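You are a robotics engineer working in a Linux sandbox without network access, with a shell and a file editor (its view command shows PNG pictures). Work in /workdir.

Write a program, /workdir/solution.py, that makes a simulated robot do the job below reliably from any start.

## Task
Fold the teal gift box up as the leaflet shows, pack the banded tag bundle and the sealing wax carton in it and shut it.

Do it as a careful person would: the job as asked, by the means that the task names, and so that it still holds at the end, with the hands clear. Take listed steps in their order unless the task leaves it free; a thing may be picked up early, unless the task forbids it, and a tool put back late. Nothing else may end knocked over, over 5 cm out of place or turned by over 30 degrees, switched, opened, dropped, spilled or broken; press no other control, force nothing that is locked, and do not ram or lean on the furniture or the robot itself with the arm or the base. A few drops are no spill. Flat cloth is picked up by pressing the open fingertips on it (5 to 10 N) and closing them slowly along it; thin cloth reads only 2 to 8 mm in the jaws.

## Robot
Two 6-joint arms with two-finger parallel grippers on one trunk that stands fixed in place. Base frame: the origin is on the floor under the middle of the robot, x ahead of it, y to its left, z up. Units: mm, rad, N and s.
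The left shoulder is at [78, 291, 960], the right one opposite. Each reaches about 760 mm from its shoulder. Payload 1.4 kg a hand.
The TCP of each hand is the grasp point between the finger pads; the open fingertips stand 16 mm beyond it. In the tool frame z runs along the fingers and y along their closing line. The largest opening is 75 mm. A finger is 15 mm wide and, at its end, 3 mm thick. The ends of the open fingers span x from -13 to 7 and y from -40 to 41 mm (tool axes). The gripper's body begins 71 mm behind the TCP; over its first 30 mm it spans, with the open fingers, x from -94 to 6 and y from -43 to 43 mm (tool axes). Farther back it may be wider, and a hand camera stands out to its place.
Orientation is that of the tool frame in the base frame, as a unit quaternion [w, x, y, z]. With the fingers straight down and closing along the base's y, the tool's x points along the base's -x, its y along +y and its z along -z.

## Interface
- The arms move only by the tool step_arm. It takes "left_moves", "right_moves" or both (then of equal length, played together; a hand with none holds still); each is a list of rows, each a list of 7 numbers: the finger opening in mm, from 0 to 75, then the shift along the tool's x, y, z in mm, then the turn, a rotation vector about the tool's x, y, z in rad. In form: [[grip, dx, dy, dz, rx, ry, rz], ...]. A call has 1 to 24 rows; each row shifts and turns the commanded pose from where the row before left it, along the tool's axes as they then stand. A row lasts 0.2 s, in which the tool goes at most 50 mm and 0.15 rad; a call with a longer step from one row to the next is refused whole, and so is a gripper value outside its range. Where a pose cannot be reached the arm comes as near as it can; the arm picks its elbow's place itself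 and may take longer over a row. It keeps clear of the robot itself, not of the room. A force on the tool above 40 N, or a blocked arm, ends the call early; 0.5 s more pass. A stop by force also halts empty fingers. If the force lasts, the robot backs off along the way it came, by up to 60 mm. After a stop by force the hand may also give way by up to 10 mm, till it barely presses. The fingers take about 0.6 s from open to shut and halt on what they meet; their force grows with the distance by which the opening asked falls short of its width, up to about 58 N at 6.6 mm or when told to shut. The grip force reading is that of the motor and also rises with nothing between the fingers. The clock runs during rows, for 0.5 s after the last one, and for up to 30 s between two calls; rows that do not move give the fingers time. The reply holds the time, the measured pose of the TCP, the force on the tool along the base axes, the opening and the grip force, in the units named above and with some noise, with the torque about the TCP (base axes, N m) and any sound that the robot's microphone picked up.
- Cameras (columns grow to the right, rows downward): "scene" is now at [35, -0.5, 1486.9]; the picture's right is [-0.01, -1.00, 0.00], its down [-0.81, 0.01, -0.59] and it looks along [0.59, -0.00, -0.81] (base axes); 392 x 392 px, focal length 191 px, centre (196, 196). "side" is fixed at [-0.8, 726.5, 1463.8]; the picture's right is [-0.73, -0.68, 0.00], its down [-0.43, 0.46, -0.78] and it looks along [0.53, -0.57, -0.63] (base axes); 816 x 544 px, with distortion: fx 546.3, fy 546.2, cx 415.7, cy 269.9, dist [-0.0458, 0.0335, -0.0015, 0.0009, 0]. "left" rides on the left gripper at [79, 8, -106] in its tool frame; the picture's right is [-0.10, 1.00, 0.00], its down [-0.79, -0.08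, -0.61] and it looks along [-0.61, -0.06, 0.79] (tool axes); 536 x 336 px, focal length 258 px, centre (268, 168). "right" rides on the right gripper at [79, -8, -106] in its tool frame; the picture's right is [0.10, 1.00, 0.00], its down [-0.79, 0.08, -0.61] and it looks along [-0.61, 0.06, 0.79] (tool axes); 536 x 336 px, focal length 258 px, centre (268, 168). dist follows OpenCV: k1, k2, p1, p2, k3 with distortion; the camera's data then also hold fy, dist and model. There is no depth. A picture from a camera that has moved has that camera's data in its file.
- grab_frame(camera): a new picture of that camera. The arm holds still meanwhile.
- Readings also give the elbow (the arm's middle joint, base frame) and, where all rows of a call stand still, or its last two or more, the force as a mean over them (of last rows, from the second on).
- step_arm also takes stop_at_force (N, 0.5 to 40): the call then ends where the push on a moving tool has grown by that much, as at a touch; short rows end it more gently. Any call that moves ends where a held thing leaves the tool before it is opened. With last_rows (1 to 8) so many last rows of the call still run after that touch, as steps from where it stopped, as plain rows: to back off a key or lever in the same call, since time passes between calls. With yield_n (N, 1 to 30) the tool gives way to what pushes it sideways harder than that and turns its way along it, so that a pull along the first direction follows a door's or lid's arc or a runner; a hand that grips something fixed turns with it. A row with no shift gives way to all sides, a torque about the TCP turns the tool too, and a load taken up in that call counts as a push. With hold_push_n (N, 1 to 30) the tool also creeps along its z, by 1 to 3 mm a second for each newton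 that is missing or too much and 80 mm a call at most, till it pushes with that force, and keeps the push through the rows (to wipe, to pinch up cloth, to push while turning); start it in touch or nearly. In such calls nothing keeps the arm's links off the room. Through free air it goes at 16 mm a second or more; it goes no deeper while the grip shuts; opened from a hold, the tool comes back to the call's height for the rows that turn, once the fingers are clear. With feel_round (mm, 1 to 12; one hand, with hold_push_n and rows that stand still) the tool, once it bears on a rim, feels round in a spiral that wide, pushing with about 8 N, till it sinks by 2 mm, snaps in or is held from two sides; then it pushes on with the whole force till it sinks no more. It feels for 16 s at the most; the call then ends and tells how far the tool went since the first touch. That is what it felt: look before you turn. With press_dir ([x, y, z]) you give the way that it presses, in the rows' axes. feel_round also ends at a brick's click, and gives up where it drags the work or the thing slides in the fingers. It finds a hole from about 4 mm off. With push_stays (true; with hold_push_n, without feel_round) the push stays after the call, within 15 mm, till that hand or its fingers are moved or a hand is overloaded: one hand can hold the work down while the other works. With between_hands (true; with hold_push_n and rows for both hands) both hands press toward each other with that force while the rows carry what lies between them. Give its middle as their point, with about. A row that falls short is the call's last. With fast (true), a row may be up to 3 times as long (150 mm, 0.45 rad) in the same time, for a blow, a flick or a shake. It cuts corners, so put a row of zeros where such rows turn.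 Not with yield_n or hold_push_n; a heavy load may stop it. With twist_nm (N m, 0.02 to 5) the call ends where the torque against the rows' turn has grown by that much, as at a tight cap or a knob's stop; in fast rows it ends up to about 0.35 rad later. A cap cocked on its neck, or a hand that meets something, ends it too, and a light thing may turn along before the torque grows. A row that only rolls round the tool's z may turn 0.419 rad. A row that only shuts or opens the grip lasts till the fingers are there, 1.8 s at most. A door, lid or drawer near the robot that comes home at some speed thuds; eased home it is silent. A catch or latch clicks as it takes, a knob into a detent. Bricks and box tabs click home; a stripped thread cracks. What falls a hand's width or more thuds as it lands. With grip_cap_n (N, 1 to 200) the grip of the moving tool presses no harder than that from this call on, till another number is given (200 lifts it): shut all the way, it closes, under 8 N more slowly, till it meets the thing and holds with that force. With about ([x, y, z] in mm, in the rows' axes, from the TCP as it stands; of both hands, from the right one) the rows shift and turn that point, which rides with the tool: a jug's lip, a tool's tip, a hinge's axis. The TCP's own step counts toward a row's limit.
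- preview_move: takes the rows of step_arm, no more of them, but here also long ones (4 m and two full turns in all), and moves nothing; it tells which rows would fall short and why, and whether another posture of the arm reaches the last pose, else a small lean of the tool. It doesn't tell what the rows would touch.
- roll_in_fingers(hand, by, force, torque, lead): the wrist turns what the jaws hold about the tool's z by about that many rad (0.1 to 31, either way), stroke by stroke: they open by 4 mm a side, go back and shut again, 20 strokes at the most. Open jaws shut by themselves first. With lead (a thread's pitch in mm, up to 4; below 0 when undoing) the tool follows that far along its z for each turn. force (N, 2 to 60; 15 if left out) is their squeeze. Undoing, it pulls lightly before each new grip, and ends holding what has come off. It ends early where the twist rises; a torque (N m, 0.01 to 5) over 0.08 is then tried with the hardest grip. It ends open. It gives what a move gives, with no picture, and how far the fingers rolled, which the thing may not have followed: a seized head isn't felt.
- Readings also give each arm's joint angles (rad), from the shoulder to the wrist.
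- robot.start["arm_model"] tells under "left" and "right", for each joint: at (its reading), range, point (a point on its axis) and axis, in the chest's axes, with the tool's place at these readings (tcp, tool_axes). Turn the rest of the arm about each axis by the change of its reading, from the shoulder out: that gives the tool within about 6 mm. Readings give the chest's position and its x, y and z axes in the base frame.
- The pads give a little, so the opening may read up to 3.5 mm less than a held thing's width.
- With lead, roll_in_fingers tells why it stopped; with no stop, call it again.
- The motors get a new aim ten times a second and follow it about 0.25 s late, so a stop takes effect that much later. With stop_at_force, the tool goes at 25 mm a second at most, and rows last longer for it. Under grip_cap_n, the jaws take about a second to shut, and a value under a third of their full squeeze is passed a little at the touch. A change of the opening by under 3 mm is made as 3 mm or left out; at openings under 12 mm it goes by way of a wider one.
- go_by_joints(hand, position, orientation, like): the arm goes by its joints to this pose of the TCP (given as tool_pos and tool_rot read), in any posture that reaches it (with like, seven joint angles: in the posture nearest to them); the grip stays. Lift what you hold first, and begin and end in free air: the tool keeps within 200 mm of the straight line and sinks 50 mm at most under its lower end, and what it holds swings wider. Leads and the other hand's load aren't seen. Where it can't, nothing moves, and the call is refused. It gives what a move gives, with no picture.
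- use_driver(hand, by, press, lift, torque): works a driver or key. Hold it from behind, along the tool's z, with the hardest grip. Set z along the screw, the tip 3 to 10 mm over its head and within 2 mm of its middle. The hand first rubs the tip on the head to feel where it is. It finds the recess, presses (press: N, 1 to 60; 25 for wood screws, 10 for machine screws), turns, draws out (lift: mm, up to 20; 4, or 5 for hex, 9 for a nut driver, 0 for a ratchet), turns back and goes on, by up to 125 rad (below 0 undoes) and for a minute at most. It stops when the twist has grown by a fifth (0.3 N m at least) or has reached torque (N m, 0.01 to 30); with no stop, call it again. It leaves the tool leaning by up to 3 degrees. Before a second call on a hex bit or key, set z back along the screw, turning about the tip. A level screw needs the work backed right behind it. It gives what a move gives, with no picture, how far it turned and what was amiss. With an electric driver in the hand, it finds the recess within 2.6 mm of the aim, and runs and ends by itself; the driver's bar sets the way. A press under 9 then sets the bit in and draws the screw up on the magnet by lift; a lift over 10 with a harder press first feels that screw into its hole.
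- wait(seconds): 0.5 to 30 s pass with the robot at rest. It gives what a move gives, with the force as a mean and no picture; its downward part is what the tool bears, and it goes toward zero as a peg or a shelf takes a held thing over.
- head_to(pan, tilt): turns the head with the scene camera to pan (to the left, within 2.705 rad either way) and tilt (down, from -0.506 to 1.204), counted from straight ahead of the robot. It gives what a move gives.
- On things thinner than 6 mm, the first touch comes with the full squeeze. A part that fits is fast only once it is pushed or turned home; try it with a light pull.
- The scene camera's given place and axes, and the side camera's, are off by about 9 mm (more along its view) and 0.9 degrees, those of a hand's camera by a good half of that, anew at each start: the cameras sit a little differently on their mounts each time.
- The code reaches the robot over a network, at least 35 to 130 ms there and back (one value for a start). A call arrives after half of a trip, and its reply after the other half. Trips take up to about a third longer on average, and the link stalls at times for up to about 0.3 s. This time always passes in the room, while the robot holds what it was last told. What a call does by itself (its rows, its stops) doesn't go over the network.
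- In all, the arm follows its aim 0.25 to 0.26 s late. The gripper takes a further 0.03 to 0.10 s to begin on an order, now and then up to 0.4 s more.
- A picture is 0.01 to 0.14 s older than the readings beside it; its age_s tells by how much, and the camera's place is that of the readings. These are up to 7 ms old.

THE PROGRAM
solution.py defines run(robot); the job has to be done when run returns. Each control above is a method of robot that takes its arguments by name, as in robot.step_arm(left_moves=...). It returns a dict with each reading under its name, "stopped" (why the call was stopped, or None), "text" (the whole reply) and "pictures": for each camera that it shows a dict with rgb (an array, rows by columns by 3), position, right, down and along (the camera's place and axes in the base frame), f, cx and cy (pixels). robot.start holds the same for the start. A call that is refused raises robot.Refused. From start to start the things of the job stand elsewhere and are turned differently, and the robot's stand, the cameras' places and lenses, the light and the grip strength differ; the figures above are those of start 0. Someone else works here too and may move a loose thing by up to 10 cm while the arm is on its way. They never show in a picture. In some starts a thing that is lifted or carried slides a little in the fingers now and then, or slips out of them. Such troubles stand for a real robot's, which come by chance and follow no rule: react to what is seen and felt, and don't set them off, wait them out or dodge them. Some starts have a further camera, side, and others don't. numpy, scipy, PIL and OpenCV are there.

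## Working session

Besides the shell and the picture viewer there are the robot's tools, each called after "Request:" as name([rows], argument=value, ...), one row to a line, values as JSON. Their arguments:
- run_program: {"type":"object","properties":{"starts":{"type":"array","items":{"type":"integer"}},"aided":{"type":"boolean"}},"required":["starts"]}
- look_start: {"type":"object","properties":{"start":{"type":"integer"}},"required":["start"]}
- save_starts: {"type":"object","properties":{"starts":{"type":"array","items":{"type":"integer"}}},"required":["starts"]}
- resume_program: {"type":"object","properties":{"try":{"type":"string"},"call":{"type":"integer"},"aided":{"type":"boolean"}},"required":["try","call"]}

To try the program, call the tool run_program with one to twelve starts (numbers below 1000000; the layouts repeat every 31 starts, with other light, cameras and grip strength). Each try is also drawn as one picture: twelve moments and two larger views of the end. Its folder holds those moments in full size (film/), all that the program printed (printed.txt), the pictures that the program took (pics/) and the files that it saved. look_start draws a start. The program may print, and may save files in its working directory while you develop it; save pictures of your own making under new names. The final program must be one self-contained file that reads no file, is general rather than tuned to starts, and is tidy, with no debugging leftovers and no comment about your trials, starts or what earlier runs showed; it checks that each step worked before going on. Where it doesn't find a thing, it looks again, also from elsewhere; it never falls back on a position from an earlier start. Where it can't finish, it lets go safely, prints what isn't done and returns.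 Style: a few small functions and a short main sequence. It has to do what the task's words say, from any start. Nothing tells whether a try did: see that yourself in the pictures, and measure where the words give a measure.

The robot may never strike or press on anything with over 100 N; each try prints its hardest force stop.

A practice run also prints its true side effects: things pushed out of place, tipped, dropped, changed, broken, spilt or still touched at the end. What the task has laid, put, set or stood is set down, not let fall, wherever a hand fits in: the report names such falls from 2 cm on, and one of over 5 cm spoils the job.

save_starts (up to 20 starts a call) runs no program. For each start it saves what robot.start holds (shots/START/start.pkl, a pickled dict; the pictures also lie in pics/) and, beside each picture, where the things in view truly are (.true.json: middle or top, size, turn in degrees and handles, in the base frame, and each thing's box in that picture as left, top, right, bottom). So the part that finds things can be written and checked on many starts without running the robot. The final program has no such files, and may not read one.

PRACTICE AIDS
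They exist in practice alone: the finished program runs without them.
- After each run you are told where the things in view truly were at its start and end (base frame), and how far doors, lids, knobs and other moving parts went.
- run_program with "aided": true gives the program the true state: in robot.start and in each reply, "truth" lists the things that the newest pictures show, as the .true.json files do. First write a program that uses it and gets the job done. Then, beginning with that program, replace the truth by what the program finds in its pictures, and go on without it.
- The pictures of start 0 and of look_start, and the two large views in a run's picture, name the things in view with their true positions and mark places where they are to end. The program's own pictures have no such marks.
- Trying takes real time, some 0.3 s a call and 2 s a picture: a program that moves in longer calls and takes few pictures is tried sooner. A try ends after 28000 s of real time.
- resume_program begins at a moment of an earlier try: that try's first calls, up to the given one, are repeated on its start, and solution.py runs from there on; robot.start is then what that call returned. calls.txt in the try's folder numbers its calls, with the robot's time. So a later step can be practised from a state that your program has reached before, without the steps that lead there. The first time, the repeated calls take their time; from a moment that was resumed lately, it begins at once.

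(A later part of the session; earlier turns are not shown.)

```bash
cd /workdir; cat dev/devrig.py dev/ops0.py dev/ops1.py
```

```text
import os, pickle, time
def fmt(v,n=1): return '['+' '.join(f'{x:.{n}f}' for x in v)+']'
SHORT={'left side':'near','right side':'far','front wall':'front','wall top':'top','inner wall':'inner','back wall':'back','lid':'lid','lid flap':'flap',
 'left front ear':'near front ear','right front ear':'far front ear','left back ear':'near back ear','right back ear':'far back ear','left lid wing':'near wing','right lid wing':'far wing'}
ABB={n:(''.join(w[0] for w in n.split()) if ' ' in n else n) for n in CREASES}
def variant(): return int(os.getcwd().split('start')[-1].split('_')[0])//31
def draw(belief,c,k=1):
    im=cv2.resize(c['rgb'][...,::-1],None,fx=k,fy=k,interpolation=cv2.INTER_CUBIC); T=inv(belief.camera(c))@belief.box()
    for n,F in panel_frames(belief.angles()).items():
        Q=apply(T@F,raised(PANELS[n][3]))
        for a,b in zip(Q,np.roll(Q,1,0)):
            if min(a[2],b[2])>10: cv2.line(im,*[tuple(int(v) for v in np.clip(((project(c,x)+.5)*k-.5)*16,-1e6,1e6)) for x in(a,b)],(0,0,255),1,cv2.LINE_AA,4)
    return im
class Spy:
    def __init__(s,robot): s.r=robot; s.n=0; s.truth={}; s.start=robot.start; s.Refused=robot.Refused; s.log=[]; s.note(robot.start); s.t=robot.start.get('time',0)
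    def note(s,r):
        if 'time' in r and 'left_tool_pos' in r or not hasattr(s,'fresh'): s.fresh=set()
        for t in r.get('truth') or []: n=t['name'].replace('teal gift box ',''); s.truth[SHORT.get(n,n)]=t; s.fresh.add(SHORT.get(n,n))
        s.t=r.get('time',getattr(s,'t',0))
    def __getattr__(s,name):
        def call(**kw):
            r=getattr(s.r,name)(**kw); s.n+=1; s.note(r)
            s.log.append((s.n,name,{k:v for k,v in r.items() if k not in('pictures','text')}))
            for k,v in r.items():
                if (k=='stopped' or k.startswith(('left hand','right hand')) or 'sound' in k or 'hear' in k) and v: print(f'   !{s.n} {k[:5]}: {str(v)[:95]}')
            return r
        return call
    def angles(s): return {n:t['now'] for n,t in s.truth.items() if 'now' in t}
    def place(s): t=s.truth['teal gift box']; return vec(*t['centre'][:2],t['yaw'])
class Dev(Rig):
    AID=True
    def __init__(s,robot,state=None):
        robot=Spy(robot); s.shown={}
        if state:
            d=pickle.load(open(state,'rb')); s.robot=robot; robot.n=d.pop('n'); robot.truth={**d.pop('truth'),**robot.truth}
            arms=d.pop('arms'); b=d.pop('belief'); s.__dict__.update(d)
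            s.arms={h:Arm(h) for h in HANDS}; s.belief=Belief(b['mounts']); s.belief.__dict__.update(b)
            for h in HANDS: s.arms[h].__dict__.update(arms[h])
        else: Rig.__init__(s,robot)
    def mark(s,name=''):
        d={k:v for k,v in vars(s).items() if k not in('robot','last_fit')}
        d.update(n=s.robot.n,truth=s.robot.truth,arms={h:vars(a) for h,a in s.arms.items()},belief=vars(s.belief))
        pickle.dump(d,open(f'state{s.robot.n}.pkl','wb')); print('MARK',s.robot.n,name)
    def aid(s):
        b=s.belief
        for n,a in s.robot.angles().items():
            if n in s.robot.fresh: b.expect(n,a,.3)
        if 'teal gift box' in s.robot.fresh:
            b.unsettle(20,10); H=np.eye(len(b.x))[b.PLACE:b.ANGLE]; K=b.P@H.T@inv(H@b.P@H.T+np.diag([.5,.5,.35])**2)
            b.x=b.x+K@(s.robot.place()-H@b.x); b.P=b.P-K@H@b.P
    def look(s,camera,picture=None):
        picture=picture or s.picture(camera)
        if s.AID: s.aid()
        pickle.dump(dict(picture={k:v for k,v in picture.items() if k not in('teal','light')},belief=vars(s.belief),truth=s.robot.truth,fresh=s.robot.fresh),open(f'look{s.robot.n:03d}.pkl','wb'))
        before=apply(inv(s.belief.box())@s.tool(camera),FINGERTIPS) if camera in HANDS else s.belief.x[48:51].copy()
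        ok=Rig.look(s,camera,picture)
        after=apply(inv(s.belief.box())@s.tool(camera),FINGERTIPS) if camera in HANDS else s.belief.x[48:51]
        if s.VERB or not ok: print(f'  {s.robot.n} look {camera[0]} {s.last_fit[1]}/{s.last_fit[2]} {"" if ok else "BAD"} d{fmt(after-before)}')
        cv2.imwrite(f'fit{s.robot.n:03d}.png',draw(s.belief,picture))
        return ok
    VERB=False
    def changes(s):
        out=[f'{ABB[n]}={a:.0f}' for n,a in s.robot.angles().items() if abs(a-s.shown.get(n,0))>1.5]
        s.shown.update({n:a for n,a in s.robot.angles().items() if abs(a-s.shown.get(n,0))>1.5})
        if 'teal gift box' in s.robot.truth and (abs(s.robot.place()-s.shown.get('box',0))>(2,2,1)).any(): s.shown['box']=s.robot.place(); out.append('box'+fmt(s.shown['box'],0))
        return ' '.join(out)
    def go(s,ways,frame=None,tag=None,**kw):
        F=s.belief.box() if frame is None else frame
        r=Rig.go(s,ways,frame,**kw)
        if tag is not None:
            print(f'{s.robot.n} {s.robot.t:.0f}s {tag}',*[f"{h[0]} e{fmt(apply(inv(F)@s.tool(h),w[-1].point)-w[-1].place,0)} g{s.arms[h].width:.0f}" for h,w in ways.items()],s.changes())
        return r
    def play(s,path,speed=1,**kw):
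        for h in path[0]:
            m=min(joint_room(p[h][0]) for p in path)
            if m<0.0: print('   UNREACHABLE',h,round(m,2),fmt(min((p[h][0] for p in path),key=joint_room),2))
        return Rig.play(s,path,speed,**kw)
    def say(s,*a): print(s.robot.n,f'{s.robot.t:.0f}s',*a,s.changes())
STATE=None
def run(robot):
    g=Dev(robot,STATE); t=time.time()
    try: main(g)
    finally: pickle.dump(g.robot.log,open('log.pkl','wb')); print('real',round(time.time()-t))

def heading_of(g,hand,place):
    d=vec(*place[:2])-apply(inv(g.belief.box()),SHOULDER[hand])[:2]
    return np.degrees(np.arctan2(d[1],d[0]))
def natural(g,hand,place,lean=0,roll=0,**kw):
    h=heading_of(g,hand,place); return Aim(place,hand_axes(h+90+roll,lean,h),**kw)
def commanded(g,hand,aim,box=None):
    aim=aim.seen_from(g.belief.box() if box is None else box); q=g.belief.joints(hand,aim.tool())
    return q,q+joint_torques(hand,q,aim.point,aim.push)/STIFFNESS
def room(g,hand,aims,box=None):
    """rad; body distance counted at 200 mm a rad"""
    r=9
    for a in aims:
        q,c=commanded(g,hand,a,box); r=min(r,joint_room(q),joint_room(c))
        if r<0: return r
        r=min(r,.05+body_room(hand,arm_balls(hand,c,a.opening or 0))/200)
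    return r
def least_lean(g,hand,place,roll=0,need=.12,start=0,**kw):
    for l in range(start,66,5):
        a=natural(g,hand,place,l,roll,**kw)
        if room(g,hand,[a])>need: break
    return a
def err(g):
    t=g.robot.angles(); b=g.belief.angles()
    return ' '.join(f'{ABB[n]}:{b[n]:.0f}/{t[n]:.0f}' for n in t if abs(b[n]-t[n])>2.5)
def begin(g):
    b=g.belief
    g.park(*HANDS); pic=g.picture('scene')
    for i,(v,s) in enumerate(zip(g.robot.place()+(4,-3,1),(15,15,3))): b.assume(48+i,v,s)
    g.look('scene',pic)
def calibrate(g,hand):
    spots={LEFT:[((-20,60,110),0,0),((0,210,90),-50,10),((20,-60,70),50,25),((70,0,50),-70,0),((-90,-20,50),60,0)],
           RIGHT:[((-40,-130,110),0,0),((30,-120,60),60,10),((-90,-80,50),-60,10)]}[hand]
    for place,roll,lean in spots:
        a=least_lean(g,hand,place,roll,start=lean,opening=75)
        g.travel(hand,a,place[2]); g.look(hand)
FLAT={'far':((94,0),0,51.2),'near':((-94,0),180,51.2),'inner':((0,-137.6),-90,54.4),'far wing':((89.6,235),0,42.9),'near wing':((-89.6,235),180,42.9),'flap':((0,300.6),90,42.4)}
PAR=dict(t0=-3,P=25,t2=52)
def lift_aims(name,angle,along,pitch,flip,t1,t2):
    origin,out,L=FLAT[name]; F=flat_pose(*origin,out,0); e=L*cos(angle)+HALF*sin(angle); dz=7.5*abs(sin(pitch))
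    s=-1 if flip else 1; P=PAR['P']; t0=PAR['t0'] if angle<5 else -2
    a=min((67 if angle<5 else 70)-e,26) if angle<50 else 4
    def at(z,lean,opening,push=0,pace=40,order=None,x=-a):
        return Aim((x-3,along,z+dz),hand_axes(180*flip,lean,0,pitch*s),opening if order is None else order,(0,-s*(opening/2+3),TIP),(0,0,-push),pace).seen_from(F)
    w=a+e; w0=min(75,w+8); top=max(25,L*sin(angle)+12)
    A=dict(above=at(top,0,w0,x=-a-4),land=[at(10,t0/2,w0,x=-a-4),at(2,t0,w0,6,5,x=-a-4)],
        near=[at(2,t0,w,6),at(2,t0,w,P)],shut=[at(2,t0,w,P,order=0)],
        tilt=[at(2.5,t1,w,P,28 if angle<3 else 20,0)],ease=[at(2.5,t1,w,P,19,0).shifted(0,0,.3*(i%2)) for i in range(2 if angle<3 else 8)]+[at(2.5,t1,w,10,19,0)],
        free=[at(4,t1,w,0,order=75),at(10,t1,w,0,order=75),at(40,0,75,x=-a-6)],
        over=[at(3,t2,3,8,22,0,x=-3)],back=[at(2.5,-10,3,6,22,0,x=-2)],off=[at(6,-10,3,0,order=40,x=0),at(L+15,0,3,order=40,x=8)],w=w)
    if name=='inner':
        A['back']=[at(3+51*sin(f),t2,3,2,12,0,x=-3-51*(1-cos(f))) for f in(20,40,55)]; A['back']+=still(A['back'][-1],8)
        A['back']+=[at(3+51*sin(27),12,3,0,22,0,x=-3-51*(1-cos(27)))]; A['off']=[at(28,12,3,0,order=40,x=-9),at(95,5,3,order=40,x=-20)]
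    if angle>=50: A.update(land=[at(10,0,w0),at(2,0,w0,8,5)],near=[at(2,0,w0*k,9) for k in(.75,.5,.25,.1)],shut=[at(2,0,3,9,order=0,x=-2)])
    return A
def clear(g,aims,skip=(),angles={}):
    F=panel_frames({**g.belief.angles(),**angles}); return min(box_gap(a.but(opening=a.opening or 60*bool(a.point[1])).balls(True),F,skip) for a in aims)
def best_lift(g,hand,name,angle,alongs=(0,),need=.05):
    for t1,t2 in ((46,PAR['t2']),(38,PAR['t2']),(36,48),(32,44),(30,40),(28,35)):
        if angle<3: t1=min(t1,34)
        c=[]
        for along,pitch,flip in product(alongs,(0,10,-10,20,-20,30,-30),(0,1)):
            A=lift_aims(name,angle,along,pitch,flip,t1,t2); r=room(g,hand,[A['over'][-1],A['above'],A['near'][-1],A['back'][-1]]+A['tilt']*int(angle<50))
            if r>need and clear(g,A['tilt']+A['near'][-1:],[n for n in PANELS if name in lineage(n) or n in lineage(name)+['base']])>4: c.append((min(r,.15)-abs(pitch)*.003-abs(along)*.0002+.03*(abs(g.arms[hand].q-commanded(g,hand,A['above'])[0]).max()<.5),along,pitch,flip,t1,t2))
        if c: return max(c)[1:]
def still(aim,n): return [aim.shifted(0,0,.3*(i%2)) for i in range(n)]
def lift(g,hand,name,alongs=(0,)):
    b=g.belief; arm=g.arms[hand]; log=[]
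    def now(): return b.angles()[name]+(b.angles()['top'] if name=='inner' else 0)
    def note(k):
        t=g.robot.angles(); log.append(f'{k} g{arm.width:.0f}/{g.reply[hand+"_gripper_force"]:.0f} F{g.reply[hand+"_wrist_force"][2]:.0f} a{t.get(name,0)+(t.get("top",0) if name=="inner" else 0):.0f}')
    plan=best_lift(g,hand,name,now(),alongs)
    if plan is None: print('no plan',name); return False
    A=lift_aims(name,now(),*plan)
    if abs(arm.q-commanded(g,hand,A['above'])[0]).max()>.3:
        g.travel(hand,A['above']); g.go({hand:[A['above']]}); g.look(hand); A=lift_aims(name,now(),*plan)
    g.go({hand:[A['above']]+A['land']+A['near']},grip_cap_n=200)
    g.go({hand:A['shut']},grip_cap_n=16 if now()<8 else 19 if now()<28 else 28); note(f'w{A["w"]:.0f}')
    if arm.width>28 and now()<50:
        g.go({hand:A['tilt']+A['ease']}); note('tilt')
    if arm.width<28 and now()>12:
        g.go({hand:A['over']+still(A['over'][-1],15)},grip_cap_n=35); note('over')
        g.go({hand:A['back']+A['off']},grip_cap_n=200) or g.go({hand:A['off']}); b.expect(name,68,8)
    else:
        g.go({hand:A['free']},grip_cap_n=200) or g.go({hand:A['free'][1:]}); b.expect(name,now()*1.5+15,12)
    b.unsettle(3,1.5); g.look(hand); g.say(name,plan,' | '.join(log))
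    return True
def fold(g,name,alongs=(0,),enough=62,tries=4):
    b=g.belief
    for k in range(tries):
        if b.angles()[name]+(b.angles()['top'] if name=='inner' else 0)>enough or not lift(g,LEFT,name,alongs): break
    g.mark()

def follow(g,hand,before,turning=True):
    b=g.belief; D=g.tool(hand)@inv(before)
    if not turning: D=pose(apply(g.tool(hand),FINGERTIPS)-apply(before,FINGERTIPS))
    turn=np.degrees(np.arctan2(D[1,0]-D[0,1],D[0,0]+D[1,1])); a,c=apply(before,FINGERTIPS),apply(g.tool(hand),FINGERTIPS)
    b.x[48:50]=(c+rot((0,0,np.radians(turn)))@(b.box()[:3,3]-a))[:2]; b.x[50]+=turn
def carry_aims(name,angle,along,pitch,flip):
    origin,out,L=FLAT[name]; F=flat_pose(*origin,out,0); s=-1 if flip else 1; t=(angle-90)/2; dz=7.5*abs(sin(pitch))
    at=lambda z,w,pace=30: Aim((z*cos(angle),along,z+dz),hand_axes(180*flip,t,0,pitch*s),w,pace=pace).seen_from(F)
    return at(65,45),at(18,45,20),at(18,0)
def carry(g,goal,hand=LEFT):
    b=g.belief; c=[]; start=b.x[48:51].copy(); ang=b.angles()
    for name,along,pitch,flip in product(('near','far'),(0,-35,35),range(-30,31,10),(0,1)):
        if ang[name]<55: continue
        A=carry_aims(name,ang[name],along,pitch,flip); r=min(room(g,hand,A[:2]),room(g,hand,A[:2],flat_pose(*goal)))
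        if r>.03 and clear(g,A[:2],(name,))>2: c.append((min(r,.2)-abs(pitch)*.003-abs(along)*.0005,name,along,pitch,flip))
    name,*plan=max(c)[1:]; above,open_,shut=carry_aims(name,ang[name],*plan)
    g.travel(hand,above); g.go({hand:[above,open_]}); g.go({hand:[shut]},grip_cap_n=35); before=g.tool(hand); w=g.arms[hand].width
    frames=[flat_pose(*(start+t*(vec(*goal)-start))) for t in(.25,.5,.75,1)]
    g.go({hand:[shut.seen_from(F).but(pace=18) for F in frames]},pose()); follow(g,hand,before); pred=b.x[48:51].copy()
    g.go({hand:[open_]*2+[above]},grip_cap_n=200); b.unsettle(4,2); g.look(hand); g.say('carry',name,plan,f'g{w:.0f}',fmt(pred,0))

def touching(name,angles,spot,axes,opening=0,floor=4,point=FINGERTIPS,drop=0):
    """the aim at which the hand just touches the panel's outer face near spot"""
    frames=panel_frames(angles); F=frames[name]; out=-F[:3,2]; back=vec(out[0],out[1],max(out[2],1e-6)); back/=norm(back)
    p=apply(F,(*spot,0)); p[2]=max(p[2]-drop,floor); aim=Aim(p+back*60,axes,opening,point)
    b=aim.balls()[hand_balls(round(opening))[:,1]*point[1]>=0]; d=60.
    for _ in range(25):
        m=panel_gap(b,frames,name)
        if m<.2 or d<-15: break
        d-=m; b[:,:3]-=back*m
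    return aim.but(place=p+back*d),out,back
def push_way(name,angles,spot,axes,stops,lever,k):
    way=[]; rest=angles[name]
    for i,a in enumerate(stops):
        aim,out,back=touching(name,{**angles,name:a},spot,axes)
        if i==0: way.append(aim.but(place=aim.place+back*12))
        way.append(aim.but(push=-out*k*max(0,min(a-rest,.47*a))/lever,pace=12))
    return way
def orientations(g,hand,place,rolls=(-90,-60,-30,0,30,60,90),leans=(0,15,30,45),sides=(0,)):
    h=heading_of(g,hand,place)
    return [((r,l,s),hand_axes(h+90+r,l,h+s)) for r in rolls for l in leans for s in (sides if l else (0,))]
def arm_of(g,hand,aim): return arm_balls(hand,commanded(g,hand,aim)[1],aim.opening)
def plan_push(g,hand,name,spot,stops,lever,k,holds):
    ang=g.belief.angles(); other=OTHER[hand]; P=[]; H=[]
    carried=[n for n in PANELS if name in lineage(n)]
    few=[stops[0],stops[len(stops)//2],stops[-1]]; frames=[panel_frames({**ang,name:s}) for s in few]; spots=[apply(F[name],(*spot,0)) for F in frames]
    for key,axes in orientations(g,hand,spots[1],sides=(-50,0,50)):
        if room(g,hand,[Aim(spots[1],axes)])<.05: continue
        w=push_way(name,ang,spot,axes,few,lever,k); r=room(g,hand,w)
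        if r<.05: continue
        c=min(box_gap(a.balls(),F,carried) for a,F in zip(w[1:],frames))
        stand=np.mean([norm(a.place-p) for a,p in zip(w[1:],spots)])
        P.append((min(r,.2)*30+min(c,8)-stand*.5-key[1]*.05,key,axes,w,r,c,stand))
    for place in holds:
        for key,axes in orientations(g,other,place,rolls=(-60,0,60),leans=(0,10,20,30,40,50)):
            a=Aim((*place,4),axes,0,push=(0,0,-13)); r=room(g,other,[a,a.shifted(0,0,70).but(push=(0,0,0))])
            if r<.05: continue
            c=min(box_gap(a.balls(True),F,('base','front','back')) for F in frames)
            H.append((min(r,.15)*30+min(c,10)-key[1]*.08-norm(place)*.03,key,a,r,c))
    P=sorted(P,key=lambda x:-x[0])[:15]; H=sorted(H,key=lambda x:-x[0])[:60]; best=None
    PB=[np.vstack([arm_of(g,hand,a) for a in (p[3][0].shifted(0,0,60),*p[3][1:])]) for p in P]
    for h in H:
        hb=arm_of(g,other,h[2])
        for p,pb in zip(P,PB):
            G=gap(hb,pb); s=p[0]+h[0]+min(G-60,0)*.5
            if best is None or s>best[0]: best=(s,p,h,G)
    s,p,h,G=best
    print(f'plan {name} {hand[0]} {p[1]} r{p[4]:.2f} c{p[5]:.0f} st{p[6]:.0f} | hold {fmt(h[2].place[:2],0)} {h[1]} r{h[3]:.2f} c{h[4]:.0f} | gap {G:.0f}')
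    return p[2],h[2]
def hold(g,hand,aim,height=80):
    g.travel(hand,aim,height); g.go({hand:[aim.but(push=(0,0,0)).shifted(0,0,3),aim]})
HOLDS=[(u,v) for u in(-45,0,45) for v in(-40,0,40)]
def do_push(g,hand,name,spot,stops,lever,k,holds=HOLDS,stage=False):
    other=OTHER[hand]; b=g.belief
    stops=[b.angles()[name]]+[s for s in stops if s>b.angles()[name]+5]
    axes,h=plan_push(g,hand,name,spot,stops,lever,k,holds)
    w=push_way(name,b.angles(),spot,axes,stops,lever,k)
    g.rise(other,80)
    if gap(g.commanded_balls(other),arm_of(g,hand,w[0].shifted(0,0,60)))<APART: g.park(other)
    g.travel(hand,w[0].but(opening=0)); hold(g,other,h); b.unsettle(2,1); g.look(hand)
    w=push_way(name,b.angles(),spot,axes,stops,lever,k)
    g.go({hand:w[:2]})
    if stage:
        for a,s in zip(w[2:],stops[1:]):
            g.go({hand:[a]},tag=f'{s} ff{fmt(a.push)}')
    else: g.go({hand:w[2:]},tag=name)
    g.go({hand:[w[-1]]*6},tag='held')
    g.go({hand:[a.but(push=(0,0,0),pace=25) for a in w[:0:-2]]+[w[0]]},tag='back')
    b.expect(name,SET*stops[-1],10); g.rise(hand,80); b.unsettle(2,1); g.look(hand); g.say()

def best_hold(g,hand,places,busy,press=15,frames=None):
    best=(-1e9,None); frames=frames or [panel_frames(g.belief.angles())]
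    for place in places:
        for key,axes in orientations(g,hand,place,rolls=(-60,0,60),leans=(0,15,30,45),sides=(-50,0,50)):
            a=Aim((*place,4),axes,0,push=(0,0,-press)); r=room(g,hand,[a,a.shifted(0,0,70).but(push=(0,0,0))])
            if r<.05: continue
            c=min(box_gap(a.balls(True),F,('base','back')) for F in frames); G=gap(arm_of(g,hand,a),busy)
            s=min(r,.15)*30+min(c,10)-key[1]*.08-norm(place)*.03+min(G-60,0)*.5
            if s>best[0]: best=(s,a,f'hold {place} {key} r{r:.2f} c{c:.0f} G{G:.0f}')
    print(best[2]); return best[1]
RP=dict(k=3.2,r=36)
def roll_aims(f0,along,pitch,flip):
    F=flat_pose(along,0,90,0); s=-1 if flip else 1; dz=7.5*abs(sin(pitch)); r=RP['r']
    def at(v,z,lean,w,push=(0,0),pace=12,order=None):
        return Aim((v,0,z),hand_axes(180*flip,lean,0,pitch*s),w if order is None else order,(0,-s*w/2,TIP),(push[0],0,push[1]),pace).seen_from(F)
    def arc(a,off=0):
        f=RP['k']*min(a,2.2*max(a-f0,0))/r; d=HALF+off+dz*.5
        return at(-86.6-r*cos(a)-d*sin(a),HALF+r*sin(a)-d*cos(a),min(48,max(25,105-a)),75,(f*sin(a),f*cos(a)))
    f=RP['k']*90/r
    return dict(above=at(-165,60,48,75,pace=40),land=[at(-160,9+dz,48,75,pace=25),arc(f0,3)],
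        up=[arc(a) for a in np.linspace(f0,88,5)[1:]],
        over=[at(-88,r,42,75,(f,0),25),at(-88,r,42,44,(f,0))],
        level=[at(-88,r-4,18,42,(f*.8,-4),20)],down=[at(-88,20,10,40,(f*.6,-10),6),at(-88,6+dz,2,37,(f*.4,-13),6)],
        shut=[at(-88,5+dz,0,w,(f*.2,-7)) for w in(30,23,16,10)]+[at(-88,5+dz,0,9,(0,-5),order=0)],
        off=[at(-103,10+dz,0,40),at(-103,75,0,40,pace=30)])
def roll(g,hand=RIGHT,stop=None):
    b=g.belief; other=OTHER[hand]; c=[]; f0=b.angles()['front']
    for along,pitch,flip in product((0,-12,12),range(-40,41,10),(0,1)):
        A=roll_aims(f0,along,pitch,flip); r=room(g,hand,[A['above']]+[A[k][-1] for k in('land','up','over','down','shut','off')])
        if r>.05:
            cl=clear(g,[A['down'][-1]],('base','front','top','inner'),{'near front ear':90,'far front ear':90,'near':85,'far':85})
            c.append((min(r,.15)-abs(pitch)*.003+min(cl,8)*.01,along,pitch,flip,round(r,2),round(cl)))
    print('roll',max(c)[1:]); plan=max(c)[1:4]; A=roll_aims(f0,*plan)
    busy=np.vstack([arm_of(g,hand,A[k][-1]) for k in('up','level','down','shut')])
    h=best_hold(g,other,[(u,v) for u in(-30,0,30) for v in(20,40,60)],busy,22)
    hold(g,other,h); g.travel(hand,A['above']); g.go({hand:[A['above']]}); b.unsettle(2,1); g.look(hand); g.picture('scene')
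    A=roll_aims(b.angles()['front'],*plan); g.go({hand:A['land']},tag='land'); g.mark()
    def both(aims,tag):
        before=g.tool(other); g.go({hand:aims,other:[h.but(push=h.push-a.push*(1,1,0)*.8) for a in aims]},tag=tag); follow(g,other,before,False)
    both(A['up'],'up'); aim=A['up'][-1]; more=0
    for _ in range(4):
        short=(aim.place-apply(inv(b.box())@g.tool(hand),aim.point))[1]
        if short<2 or more>5: break
        more+=min(.25*short,2.5); both([aim.but(push=aim.push+(0,more,0))],f'more{more:.1f}')
    g.picture(hand)
    for k,share in(('over',1),('level',.8),('down',.5),('shut',0)): both([a.but(push=a.push+(0,more*share,0)) for a in A[k]],k); g.picture(hand)
    g.go({hand:A['off']},tag='off'); g.rise(other,80); g.park(*HANDS); g.look('scene'); g.say()
```

```bash
cd /workdir; cat dev/ops2.py dev/ops3.py dev/ops4.py
```

```text
def tip_corners(w): return np.array([(x,s*(w/2+t),TIP) for x in(-8,7) for s in(-1,1) for t in(0,3)])
def touched(g,hand,height=0):
    b=g.belief; arm=g.arms[hand]; low=lambda x: apply(b.tool(hand,arm.q,x),tip_corners(arm.width))[:,2].min()-TABLE
    was=low(b.x); b.learn(low,height,1); print(f'   touch {was:.1f} -> {low(b.x):.1f}')
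def show(g,names=('front','top','inner','near','far','near front ear','far front ear')):
    g.picture('scene'); t=g.robot.angles(); print('      ',' '.join(f'{ABB[n]}={t[n]:.0f}' for n in names),'F',fmt(g.reply['right_wrist_force'],0),fmt(g.reply['left_wrist_force'],0))
def pinch_aims(name,angle,along,pitch,flip,tilt,press):
    origin,out,L=FLAT[name]; F=flat_pose(*origin,out,0); s=-1 if flip else 1; dz=7.5*abs(sin(pitch))
    at=lambda x,z,w,pace=30,push=0: Aim((x,along,z+dz),hand_axes(180*flip,tilt,0,pitch*s),w,pace=pace,push=(0,0,-push)).seen_from(F)
    out=20*cos(angle)
    return dict(above=at(out,68,45),down=at(out,16,45,20),shut=at(1,16,0),press=at(1,16,0,push=press))
def best_pinch(g,hand,name,busy,press=20):
    ang=g.belief.angles(); best=(-1e9,)
    for along,pitch,flip,tilt in product((-40,-20,0,20,40),range(-30,31,10),(0,1),(0,-8)):
        A=pinch_aims(name,ang[name],along,pitch,flip,tilt,press); r=room(g,hand,[A['above'],A['down'],A['press']])
        if r<.02: continue
        c=clear(g,[A['down']],(name,'base')); G=min(gap(arm_of(g,hand,A[k]),busy) for k in('above','press'))
        s=min(r,.15)*30+min(c,10)*.5-abs(pitch)*.04-abs(along)*.01+tilt*.2+min(G-60,0)*.5
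        if s>best[0]: best=(s,A,f'pinch {name} {along,pitch,flip,tilt} r{r:.2f} c{c:.0f} G{G:.0f}')
    print(best[2]); return best[1]
def pinch(g,hand,A):
    g.travel(hand,A['above'],68); g.go({hand:[A['above'],A['down']]}); g.go({hand:[A['shut']]},grip_cap_n=30); g.go({hand:[A['press']]},tag='pinch')
def unpinch(g,hand,A):
    g.go({hand:[A['shut'],A['down'],A['down'],A['above']]},grip_cap_n=200)
def roll_aims(along,pitch,flip):
    F=flat_pose(along,0,90,0); s=-1 if flip else 1; dz=7.5*abs(sin(pitch))
    def at(v,z,lean,w,push=(0,0),pace=12,order=None,roll=0):
        return Aim((v,0,z+dz),hand_axes(180*flip,lean,0,pitch*s),w if order is None else order,(0,-s*w/2,TIP),(push[0],0,push[1]),pace).seen_from(F)
    def arc(a,r,rest,off=0):
        f=(6.4*max(min(a-rest,.6*a),0)+2.5*max(a-70,0))/r; d=HALF+off
        return at(-86.6-r*cos(a)-d*sin(a),max(HALF+r*sin(a)-d*cos(a),2),50,75,(f*sin(a),f*cos(a)))
    return dict(above=at(-165,60,50,75,pace=40),land=[at(-160,12,50,75,pace=25),at(-160,2,50,75,(0,-5),5)],
        first=[at(-142,2,50,75,(1,-1))]+[arc(a,50,0) for a in(15,35,55,75,90)]+still(arc(90,50,0),6),
        again=[arc(60,50,60).but(pace=25),arc(40,50,60,12).but(pace=25),arc(45,31,50,8).but(pace=25)]+[arc(a,31,50) for a in(60,75,90)],
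        over=[at(-88,31,50,56,(9,0))]*2+[at(-88,31,40,55,(7,-3)),at(-88,27,31,54,(2,-12))],
        ease=[at(-88,31,36,54,(7,-2))]+still(at(-88,31,36,54,(7,-2)),2),
        down=[at(-88,26,28,51,(6,-9)),at(-88,18,18,43,(5,-10)),at(-88,13,8,31,(4,-7)),at(-88,12,2,20,(3,-4))],
        shut=[at(-88,12,0,9,(0,-2),order=0)],
        wiggle=[at(-88,12,a,9,(0,-2),20,0) for a in(7,-7,0)],
        off=[at(-103,13,0,40)]*2+[at(-103,75,0,40,pace=30)])
def roll(g,hand=RIGHT,stop=None):
    b=g.belief; other=OTHER[hand]; c=[]; ang=b.angles()
    for along,pitch,flip in product((0,-12,12),range(-40,41,10),(0,1)):
        A=roll_aims(along,pitch,flip); r=room(g,hand,[A['above']]+[A[k][-1] for k in('land','again','over','down','shut','off')])
        if r>.05:
            cl=clear(g,[A['down'][-1]],('base','front','top','inner'),{'near front ear':90,'far front ear':90,'near':85,'far':85})
            c.append((min(r,.15)-abs(pitch)*.003+min(cl,8)*.01-abs(along)*.0005,along,pitch,flip,round(r,2),round(cl)))
    print('roll',max(c)[1:]); plan=max(c)[1:4]; A=roll_aims(*plan)
    busy=np.vstack([arm_of(g,hand,A[k][-1]) for k in('again','over','down','shut')])
    H=best_pinch(g,other,'far',busy); pinch(g,other,H)
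    g.travel(hand,A['above']); g.go({hand:[A['above']]}); b.unsettle(2,1); g.look(hand)
    g.go({hand:A['land']},tag='land',grip_cap_n=200); touched(g,hand); g.mark()
    def both(k,**kw):
        aims=A[k]; h=H['press']; g.go({hand:aims,other:[h.but(push=h.push-a.push*(1,1,0)*.7) for a in aims]},tag=k,**kw); show(g)
    for k in('first','again','over'): both(k)
    g.picture(hand); g.mark()
    unpinch(g,other,H); show(g); H=best_pinch(g,other,'near',busy); pinch(g,other,H); show(g); g.mark()
    for k in('ease','down'): both(k); g.picture(hand)
    both('shut',grip_cap_n=200); both('wiggle'); g.picture(hand)
    g.go({hand:A['off']},tag='off'); unpinch(g,other,H); g.park(other); show(g); g.mark()
def click(g,hand=RIGHT):
    best=(-1e9,)
    for flip,pitch,lean in product((0,1),range(-30,31,10),range(-30,31,10)):
        a=Aim((0,-83,56),hand_axes(180*flip,lean,0,pitch),36,push=(0,0,-16),pace=8); r=room(g,hand,[a,a.shifted(0,0,25).but(push=(0,0,0))])
        s=min(r,.12)*300-abs(pitch)*.5-abs(lean)*1.5
        if s>best[0]: best=(s,a,(flip,pitch,lean,round(r,2)))
    print('click',best[2]); a=best[1]; up=a.shifted(0,0,22).but(push=(0,0,0),pace=30)
    g.travel(hand,up,78); g.go({hand:[up]}); g.belief.unsettle(3,2); g.look(hand)
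    g.go({hand:[up,a.but(push=(0,0,0)),a]+still(a,3)},tag='click'); g.go({hand:[up]}); show(g)

def resync(g):
    for h in HANDS:
        w=g.robot.start[h+'_gripper_width']
        g.take(g.robot.step_arm(**{h+'_moves':[[min(75,max(w+12,30)),0,0,-6,0,0,0]]*12},stop_at_force=.5,grip_cap_n=200))
        g.arms[h].start_afresh(); g.arms[h].opening=g.arms[h].width; g.arms[h].bias*=0
def over_aims(name,along,pitch,flip,last=14,P=27):
    origin,out,L=FLAT[name]; F=flat_pose(*origin,out,0); dz=7.5*abs(sin(pitch)); s=-1 if flip else 1; x=-52
    def at(z,w,lean,push=0,pace=30,dx=0): return Aim((x+dx,along,z+dz),hand_axes(180*flip,lean,0,pitch*s),w,(0,-s*w/2,TIP),(0,0,-push),pace).seen_from(F)
    return dict(above=at(60,75,10,dx=12),land=[at(12,75,10,dx=10),at(8,75,10),at(2,75,10,6,6),at(2,75,10,P*.8)],
        close=[at(2,w,t,P,12) for w,t in((72,16),(68,22),(63,26),(58,29),(52,31),(46,33),(40,33),(35,32))],
        more=[at(2,w,t,P) for w,t in((31,28),(27,24),(25,last))],free=[at(3,35,30,12),at(3,55,28,5),at(4,75,15),at(8,75,12,dx=6),at(60,75,10,dx=10)])
def overfold(g,name,hand=LEFT,alongs=(0,),last=14):
    c=[]
    for along,pitch,flip in product(alongs,(0,10,-10,20,-20,30,-30),(0,1)):
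        A=over_aims(name,along,pitch,flip,last); r=room(g,hand,[A['above'],A['land'][-1],A['close'][-1],A['more'][-1]])
        c.append((min(r,.15)-abs(pitch)*.003+.03*(abs(g.arms[hand].q-commanded(g,hand,A['above'])[0]).max()<.5),along,pitch,flip))
    print(name,max(c)); A=over_aims(name,*max(c)[1:],last); g.travel(hand,A['above']); g.go({hand:[A['above']]}); g.look(hand)
    g.go({hand:A['land']},tag='land',grip_cap_n=200)
    g.go({hand:A['close']},tag='close'); g.picture(hand); g.say(g.reply[hand+'_gripper_force'])
    g.go({hand:A['more']+still(A['more'][-1],12)},tag='more'); g.picture(hand); g.say(g.reply[hand+'_gripper_force'])
    g.go({hand:A['free']}); g.belief.unsettle(3,1.5); g.look(hand); g.say()

def ear_aims(name,angles,flip,lean,pitch,last,W=62,r=40,h=24):
    side=PANELS[name][0]; s=1 if side=='far' else -1; t=1 if 'back' in name else -1
    axes=hand_axes(180*flip,lean,0,pitch); k=np.sign(axes[0,1])*s      # +k*y is the outer finger
    spot=(s*(94+h),t*(83.3+r)); rest=angles[name]; way=[]
    for i,a in enumerate([rest]+[a for a in(25,50,70,90,110) if a>rest+5]):
        aim,out,back=touching(name,{**angles,name:a},spot,axes,W,point=(0,-k*W/2,TIP))
        if i==0: way.append(aim.but(place=aim.place+back*12))
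        way.append(aim.but(push=-out*1.3*max(0,min(a-rest,.47*a))/r,pace=15))
    squeeze=[]
    for a in [a for a in(122,135,148) if a<last-4]+[last]:
        F=panel_frames({**angles,name:a}); aim=touching(name,{**angles,name:a},spot,axes,W,point=(0,-k*W/2,TIP))[0]
        for w in range(W,3,-1):
            b=aim.but(opening=w,point=(0,-k*w/2,TIP)); B=moved(b.tool(),hand_balls(w)[k*hand_balls(w)[:,1]>0])
            if panel_gap(B,F,side)<0: break
        squeeze.append(b.but(pace=15))
    return way,squeeze
def ear(g,hand,name,last,holds):
    b=g.belief; other=OTHER[hand]; c=[]; ang=b.angles()
    for flip,lean,pitch in product((0,1),(0,-10,10,20,30),(0,-15,15,-30,30)):
        axes=hand_axes(180*flip,lean,0,pitch); p=apply(panel_frames(ang)[name],(*np.mean(PANELS[name][3],0),0))
        if room(g,hand,[Aim(p,axes)])<.05: continue
        way,sq=ear_aims(name,ang,flip,lean,pitch,last); r=room(g,hand,[way[0],way[0].shifted(0,0,55),way[-1],sq[-1]])
        c.append((min(r,.15)-abs(lean)*.003-abs(pitch)*.002-sq[-1].opening*.002,flip,lean,pitch,round(r,2),[a.opening for a in sq]))
    plan=max(c)[1:4]; print(name,max(c)[1:]); way,sq=ear_aims(name,ang,*plan,last)
    h=best_hold(g,other,holds,np.vstack([arm_of(g,hand,a) for a in(way[0].shifted(0,0,55),way[0],way[-1],sq[-1])]),13)
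    g.rise(other,80)
    if gap(g.commanded_balls(other),arm_of(g,hand,way[0].shifted(0,0,60)))<APART+10: g.park(other)
    g.travel(hand,way[0]); hold(g,other,h); b.unsettle(2,1); g.look(hand); way,sq=ear_aims(name,b.angles(),*plan,last)
    g.go({hand:way},tag='push',grip_cap_n=14); g.go({hand:sq+still(sq[-1],12)},tag='squeeze'); g.picture(hand); g.say()
    g.go({hand:[a.but(push=(0,0,0),pace=30) for a in sq[::-1]+way[:0:-1][:2]]+[way[-2].but(push=(0,0,0)).shifted(0,0,55)]},grip_cap_n=200)
    b.expect(name,.57*last,8); b.unsettle(2,1); g.look(hand); g.say()

def lift_aims(name,angle,along,pitch,flip,t1):
    origin,out,L=FLAT[name]; F=flat_pose(*origin,out,0); e=L*cos(angle)+HALF*sin(angle); dz=7.5*abs(sin(pitch))
    s=-1 if flip else 1; P=PAR['P']; t0=PAR['t0'] if angle<8 else -2
    a=min((67 if angle<8 else 69)-e,30)
    def at(z,lean,opening,push=0,pace=40,order=None,x=-a):
        return Aim((x-3,along,z+dz),hand_axes(180*flip,lean,0,pitch*s),opening if order is None else order,(0,-s*(opening/2+3),TIP),(0,0,-push),pace).seen_from(F)
    w=a+e; w0=min(75,w+8); top=max(25,L*sin(angle)+12)
    return dict(above=at(top,0,w0,x=-a+1),land=[at(10,t0/2,w0,x=-a+1),at(2,t0/2,w0,6,5,x=-a-1)],
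        near=[at(2,t0,w,6),at(2,t0,w,P)],shut=[at(2,t0,w,P,order=0)],
        tilt=[at(2.5,t1,w,P,28 if angle<8 else 20,0)],ease=still(at(2.5,t1,w,P,19,0),2 if angle<8 else 8)+[at(2.5,t1,w,10,19,0)],
        free=[at(4,t1,w,0,order=75),at(10,t1,w,0,order=75),at(55,10,75,x=-a-6)],w=w)
def best_lift(g,hand,name,angle,alongs=(0,),need=.05):
    for t1 in (36,32,28):
        c=[]
        for along,pitch,flip in product(alongs,(0,10,-10,20,-20,30,-30),(0,1)):
            A=lift_aims(name,angle,along,pitch,flip,t1); r=room(g,hand,[A['above'],A['near'][-1]]+A['tilt'])
            if r>need and clear(g,A['tilt']+A['near'][-1:],[n for n in PANELS if name in lineage(n) or n in lineage(name)+['base']])>4: c.append((min(r,.12)-abs(pitch)*.005-abs(along)*.0002+.03*(abs(g.arms[hand].q-commanded(g,hand,A['above'])[0]).max()<.5),along,pitch,flip,t1))
        if c: return max(c)[1:]
def lift(g,hand,name,alongs=(0,)):
    b=g.belief; arm=g.arms[hand]; log=[]
    def now(): return b.angles()[name]+(b.angles()['top'] if name=='inner' else 0)
    def note(k):
        t=g.robot.angles(); log.append(f'{k} g{arm.width:.0f}/{g.reply[hand+"_gripper_force"]:.0f} F{g.reply[hand+"_wrist_force"][2]:.0f} a{t.get(name,0)+(t.get("top",0) if name=="inner" else 0):.0f}')
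    plan=best_lift(g,hand,name,now(),alongs)
    if plan is None: print('no plan',name); return False
    A=lift_aims(name,now(),*plan)
    if abs(arm.q-commanded(g,hand,A['above'])[0]).max()>.3:
        g.travel(hand,A['above']); g.go({hand:[A['above']]}); g.look(hand); A=lift_aims(name,now(),*plan)
    g.go({hand:[A['above']]+A['land']+A['near']},grip_cap_n=200)
    g.go({hand:A['shut']},grip_cap_n=16 if now()<8 else 22 if now()<28 else 28); note(f'w{A["w"]:.0f}')
    if arm.width>28: g.go({hand:A['tilt']+A['ease']}); note('tilt')
    g.go({hand:A['free']},grip_cap_n=200) or g.go({hand:A['free'][1:]}); b.expect(name,now()*1.5+15,12)
    b.unsettle(3,1.5); g.look(hand); g.say(name,plan,' | '.join(log))
    return True
PAR['t0']=-7

LIDS=('back','lid','flap','near wing','far wing')
def lid_at(g,b,l): return {**g.belief.angles(),'back':b,'lid':l}
def flap_aims(g,pitch,flip):
    s=-1 if flip else 1; flap=g.belief.angles()['flap']
    def at(psi,w,r=12,pace=30):
        F=panel_frames(lid_at(g,.57*psi,.43*psi))['flap']
        return Aim(apply(F,(0,300.6+r+7.5*abs(sin(pitch)),0)),hand_axes(90+180*flip,min(psi,48)+flap-90,90,pitch*s),w,pace=pace)
    return dict(above=at(0,40,60),down=at(0,40,pace=20),shut=at(0,0),up=[at(p,0) for p in(15,30,45,60)]+still(at(60,0),10)+[at(36,0)],off=[at(36,40)]*2+[at(36,40,70)])
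def raise_lid(g,hand=LEFT):
    b=g.belief; other=OTHER[hand]; c=[]
    for pitch,flip in product((0,10,-10,20,-20,30,-30),(0,1)):
        A=flap_aims(g,pitch,flip); r=room(g,hand,[A['above'],A['down'],A['up'][3],A['off'][-1]]); c.append((min(r,.15)-abs(pitch)*.003,pitch,flip,round(r,2)))
    print('flap',max(c)); plan=max(c)[1:3]; A=flap_aims(g,*plan)
    g.travel(hand,A['above']); g.go({hand:[A['above']]}); g.look(hand)
    h=best_hold(g,other,[(0,0),(0,-20),(30,-10),(-30,-10)],arm_of(g,hand,A['up'][3]),13); hold(g,other,h); A=flap_aims(g,*plan)
    g.go({hand:[A['down']]}); g.go({hand:[A['shut']]},grip_cap_n=25,tag='pinch'); g.go({hand:A['up'][:-1]},tag='up'); show(g,LIDS)
    g.go({hand:A['up'][-1:]}); g.go({hand:A['off']},grip_cap_n=200); b.expect('back',19,5); b.expect('lid',14,5); g.look('scene'); show(g,LIDS); g.mark()
def lid_aim(g,b,l,s,tilt,pitch,flip,push=(0,0,0),pace=20):
    axes=hand_axes(90+180*flip,tilt,-90,pitch*(-1 if flip else 1))
    return touching('lid',lid_at(g,b,l),(0,137.6+s),axes,0,5,drop=np.clip((65-b-l)*.6,0,22))[0].but(push=vec(*push),pace=pace)
def shut(g,hand=LEFT):
    b=g.belief; other=OTHER[hand]; ang=b.angles(); c=[]
    def aims(pitch,flip):
        at=lambda *a,**k: lid_aim(g,*a,pitch,flip,**k)
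        first=[at(8,-2,150,45),at(17,0,145,45),at(30,2,140,45),at(50,5,130,45),at(72,8,120,45),at(90,10,115,45),at(90,22,115,38),at(90,35,115,30)]
        return dict(above=first[0].shifted(0,22,0),first=first+still(first[-1],4),
          enter=[at(90,46,115,25,push=(0,-.5,-1),pace=10),at(90,60,115,18,push=(0,-.5,-1.5),pace=10)],
          down=[at(90,72,115,12,push=(0,-.5,-2),pace=10),at(90,82,115,8,push=(0,0,-3),pace=8),at(90,90,115,5,push=(0,0,-4),pace=6),at(90,90,115,5,push=(0,0,-10),pace=6)])
    for pitch,flip in product((0,15,-15,30,-30),(0,1)):
        A=aims(pitch,flip); r=room(g,hand,[A['above'],A['first'][0],A['first'][4],A['first'][-1],A['enter'][0],A['down'][-1]]); c.append((min(r,.15)-abs(pitch)*.003,pitch,flip,round(r,2)))
    print('shut',max(c)); A=aims(*max(c)[1:3])
    g.travel(hand,A['above'],100); g.go({hand:[A['above']]},tag='above'); g.picture(hand)
    g.go({hand:A['first']},tag='first'); show(g,LIDS); g.mark()
    R=g.belief.box()[:3,:3].T@g.aimed(other)[:3,:3]; p=apply(inv(b.box())@g.aimed(other),FINGERTIPS)
    g.go({other:[Aim(p+(0,0,8),R),Aim((p[0],-60,70),R),Aim((p[0],-170,90),R)]},tag='out'); show(g,LIDS); g.mark()
    for a in A['enter']+A['down']: g.go({hand:[a]},tag='in'); show(g,LIDS)
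    g.go({hand:still(a,10)}); g.picture(other); g.picture('side') if 'side' in g.robot.start['pictures'] else 0; g.mark()
    g.go({hand:[a.but(push=(0,0,0)),a.but(push=(0,0,0),pace=30).shifted(0,40,100)]},tag='off'); show(g,LIDS); g.robot.wait(seconds=3); show(g,LIDS); g.picture(other); g.mark()
```

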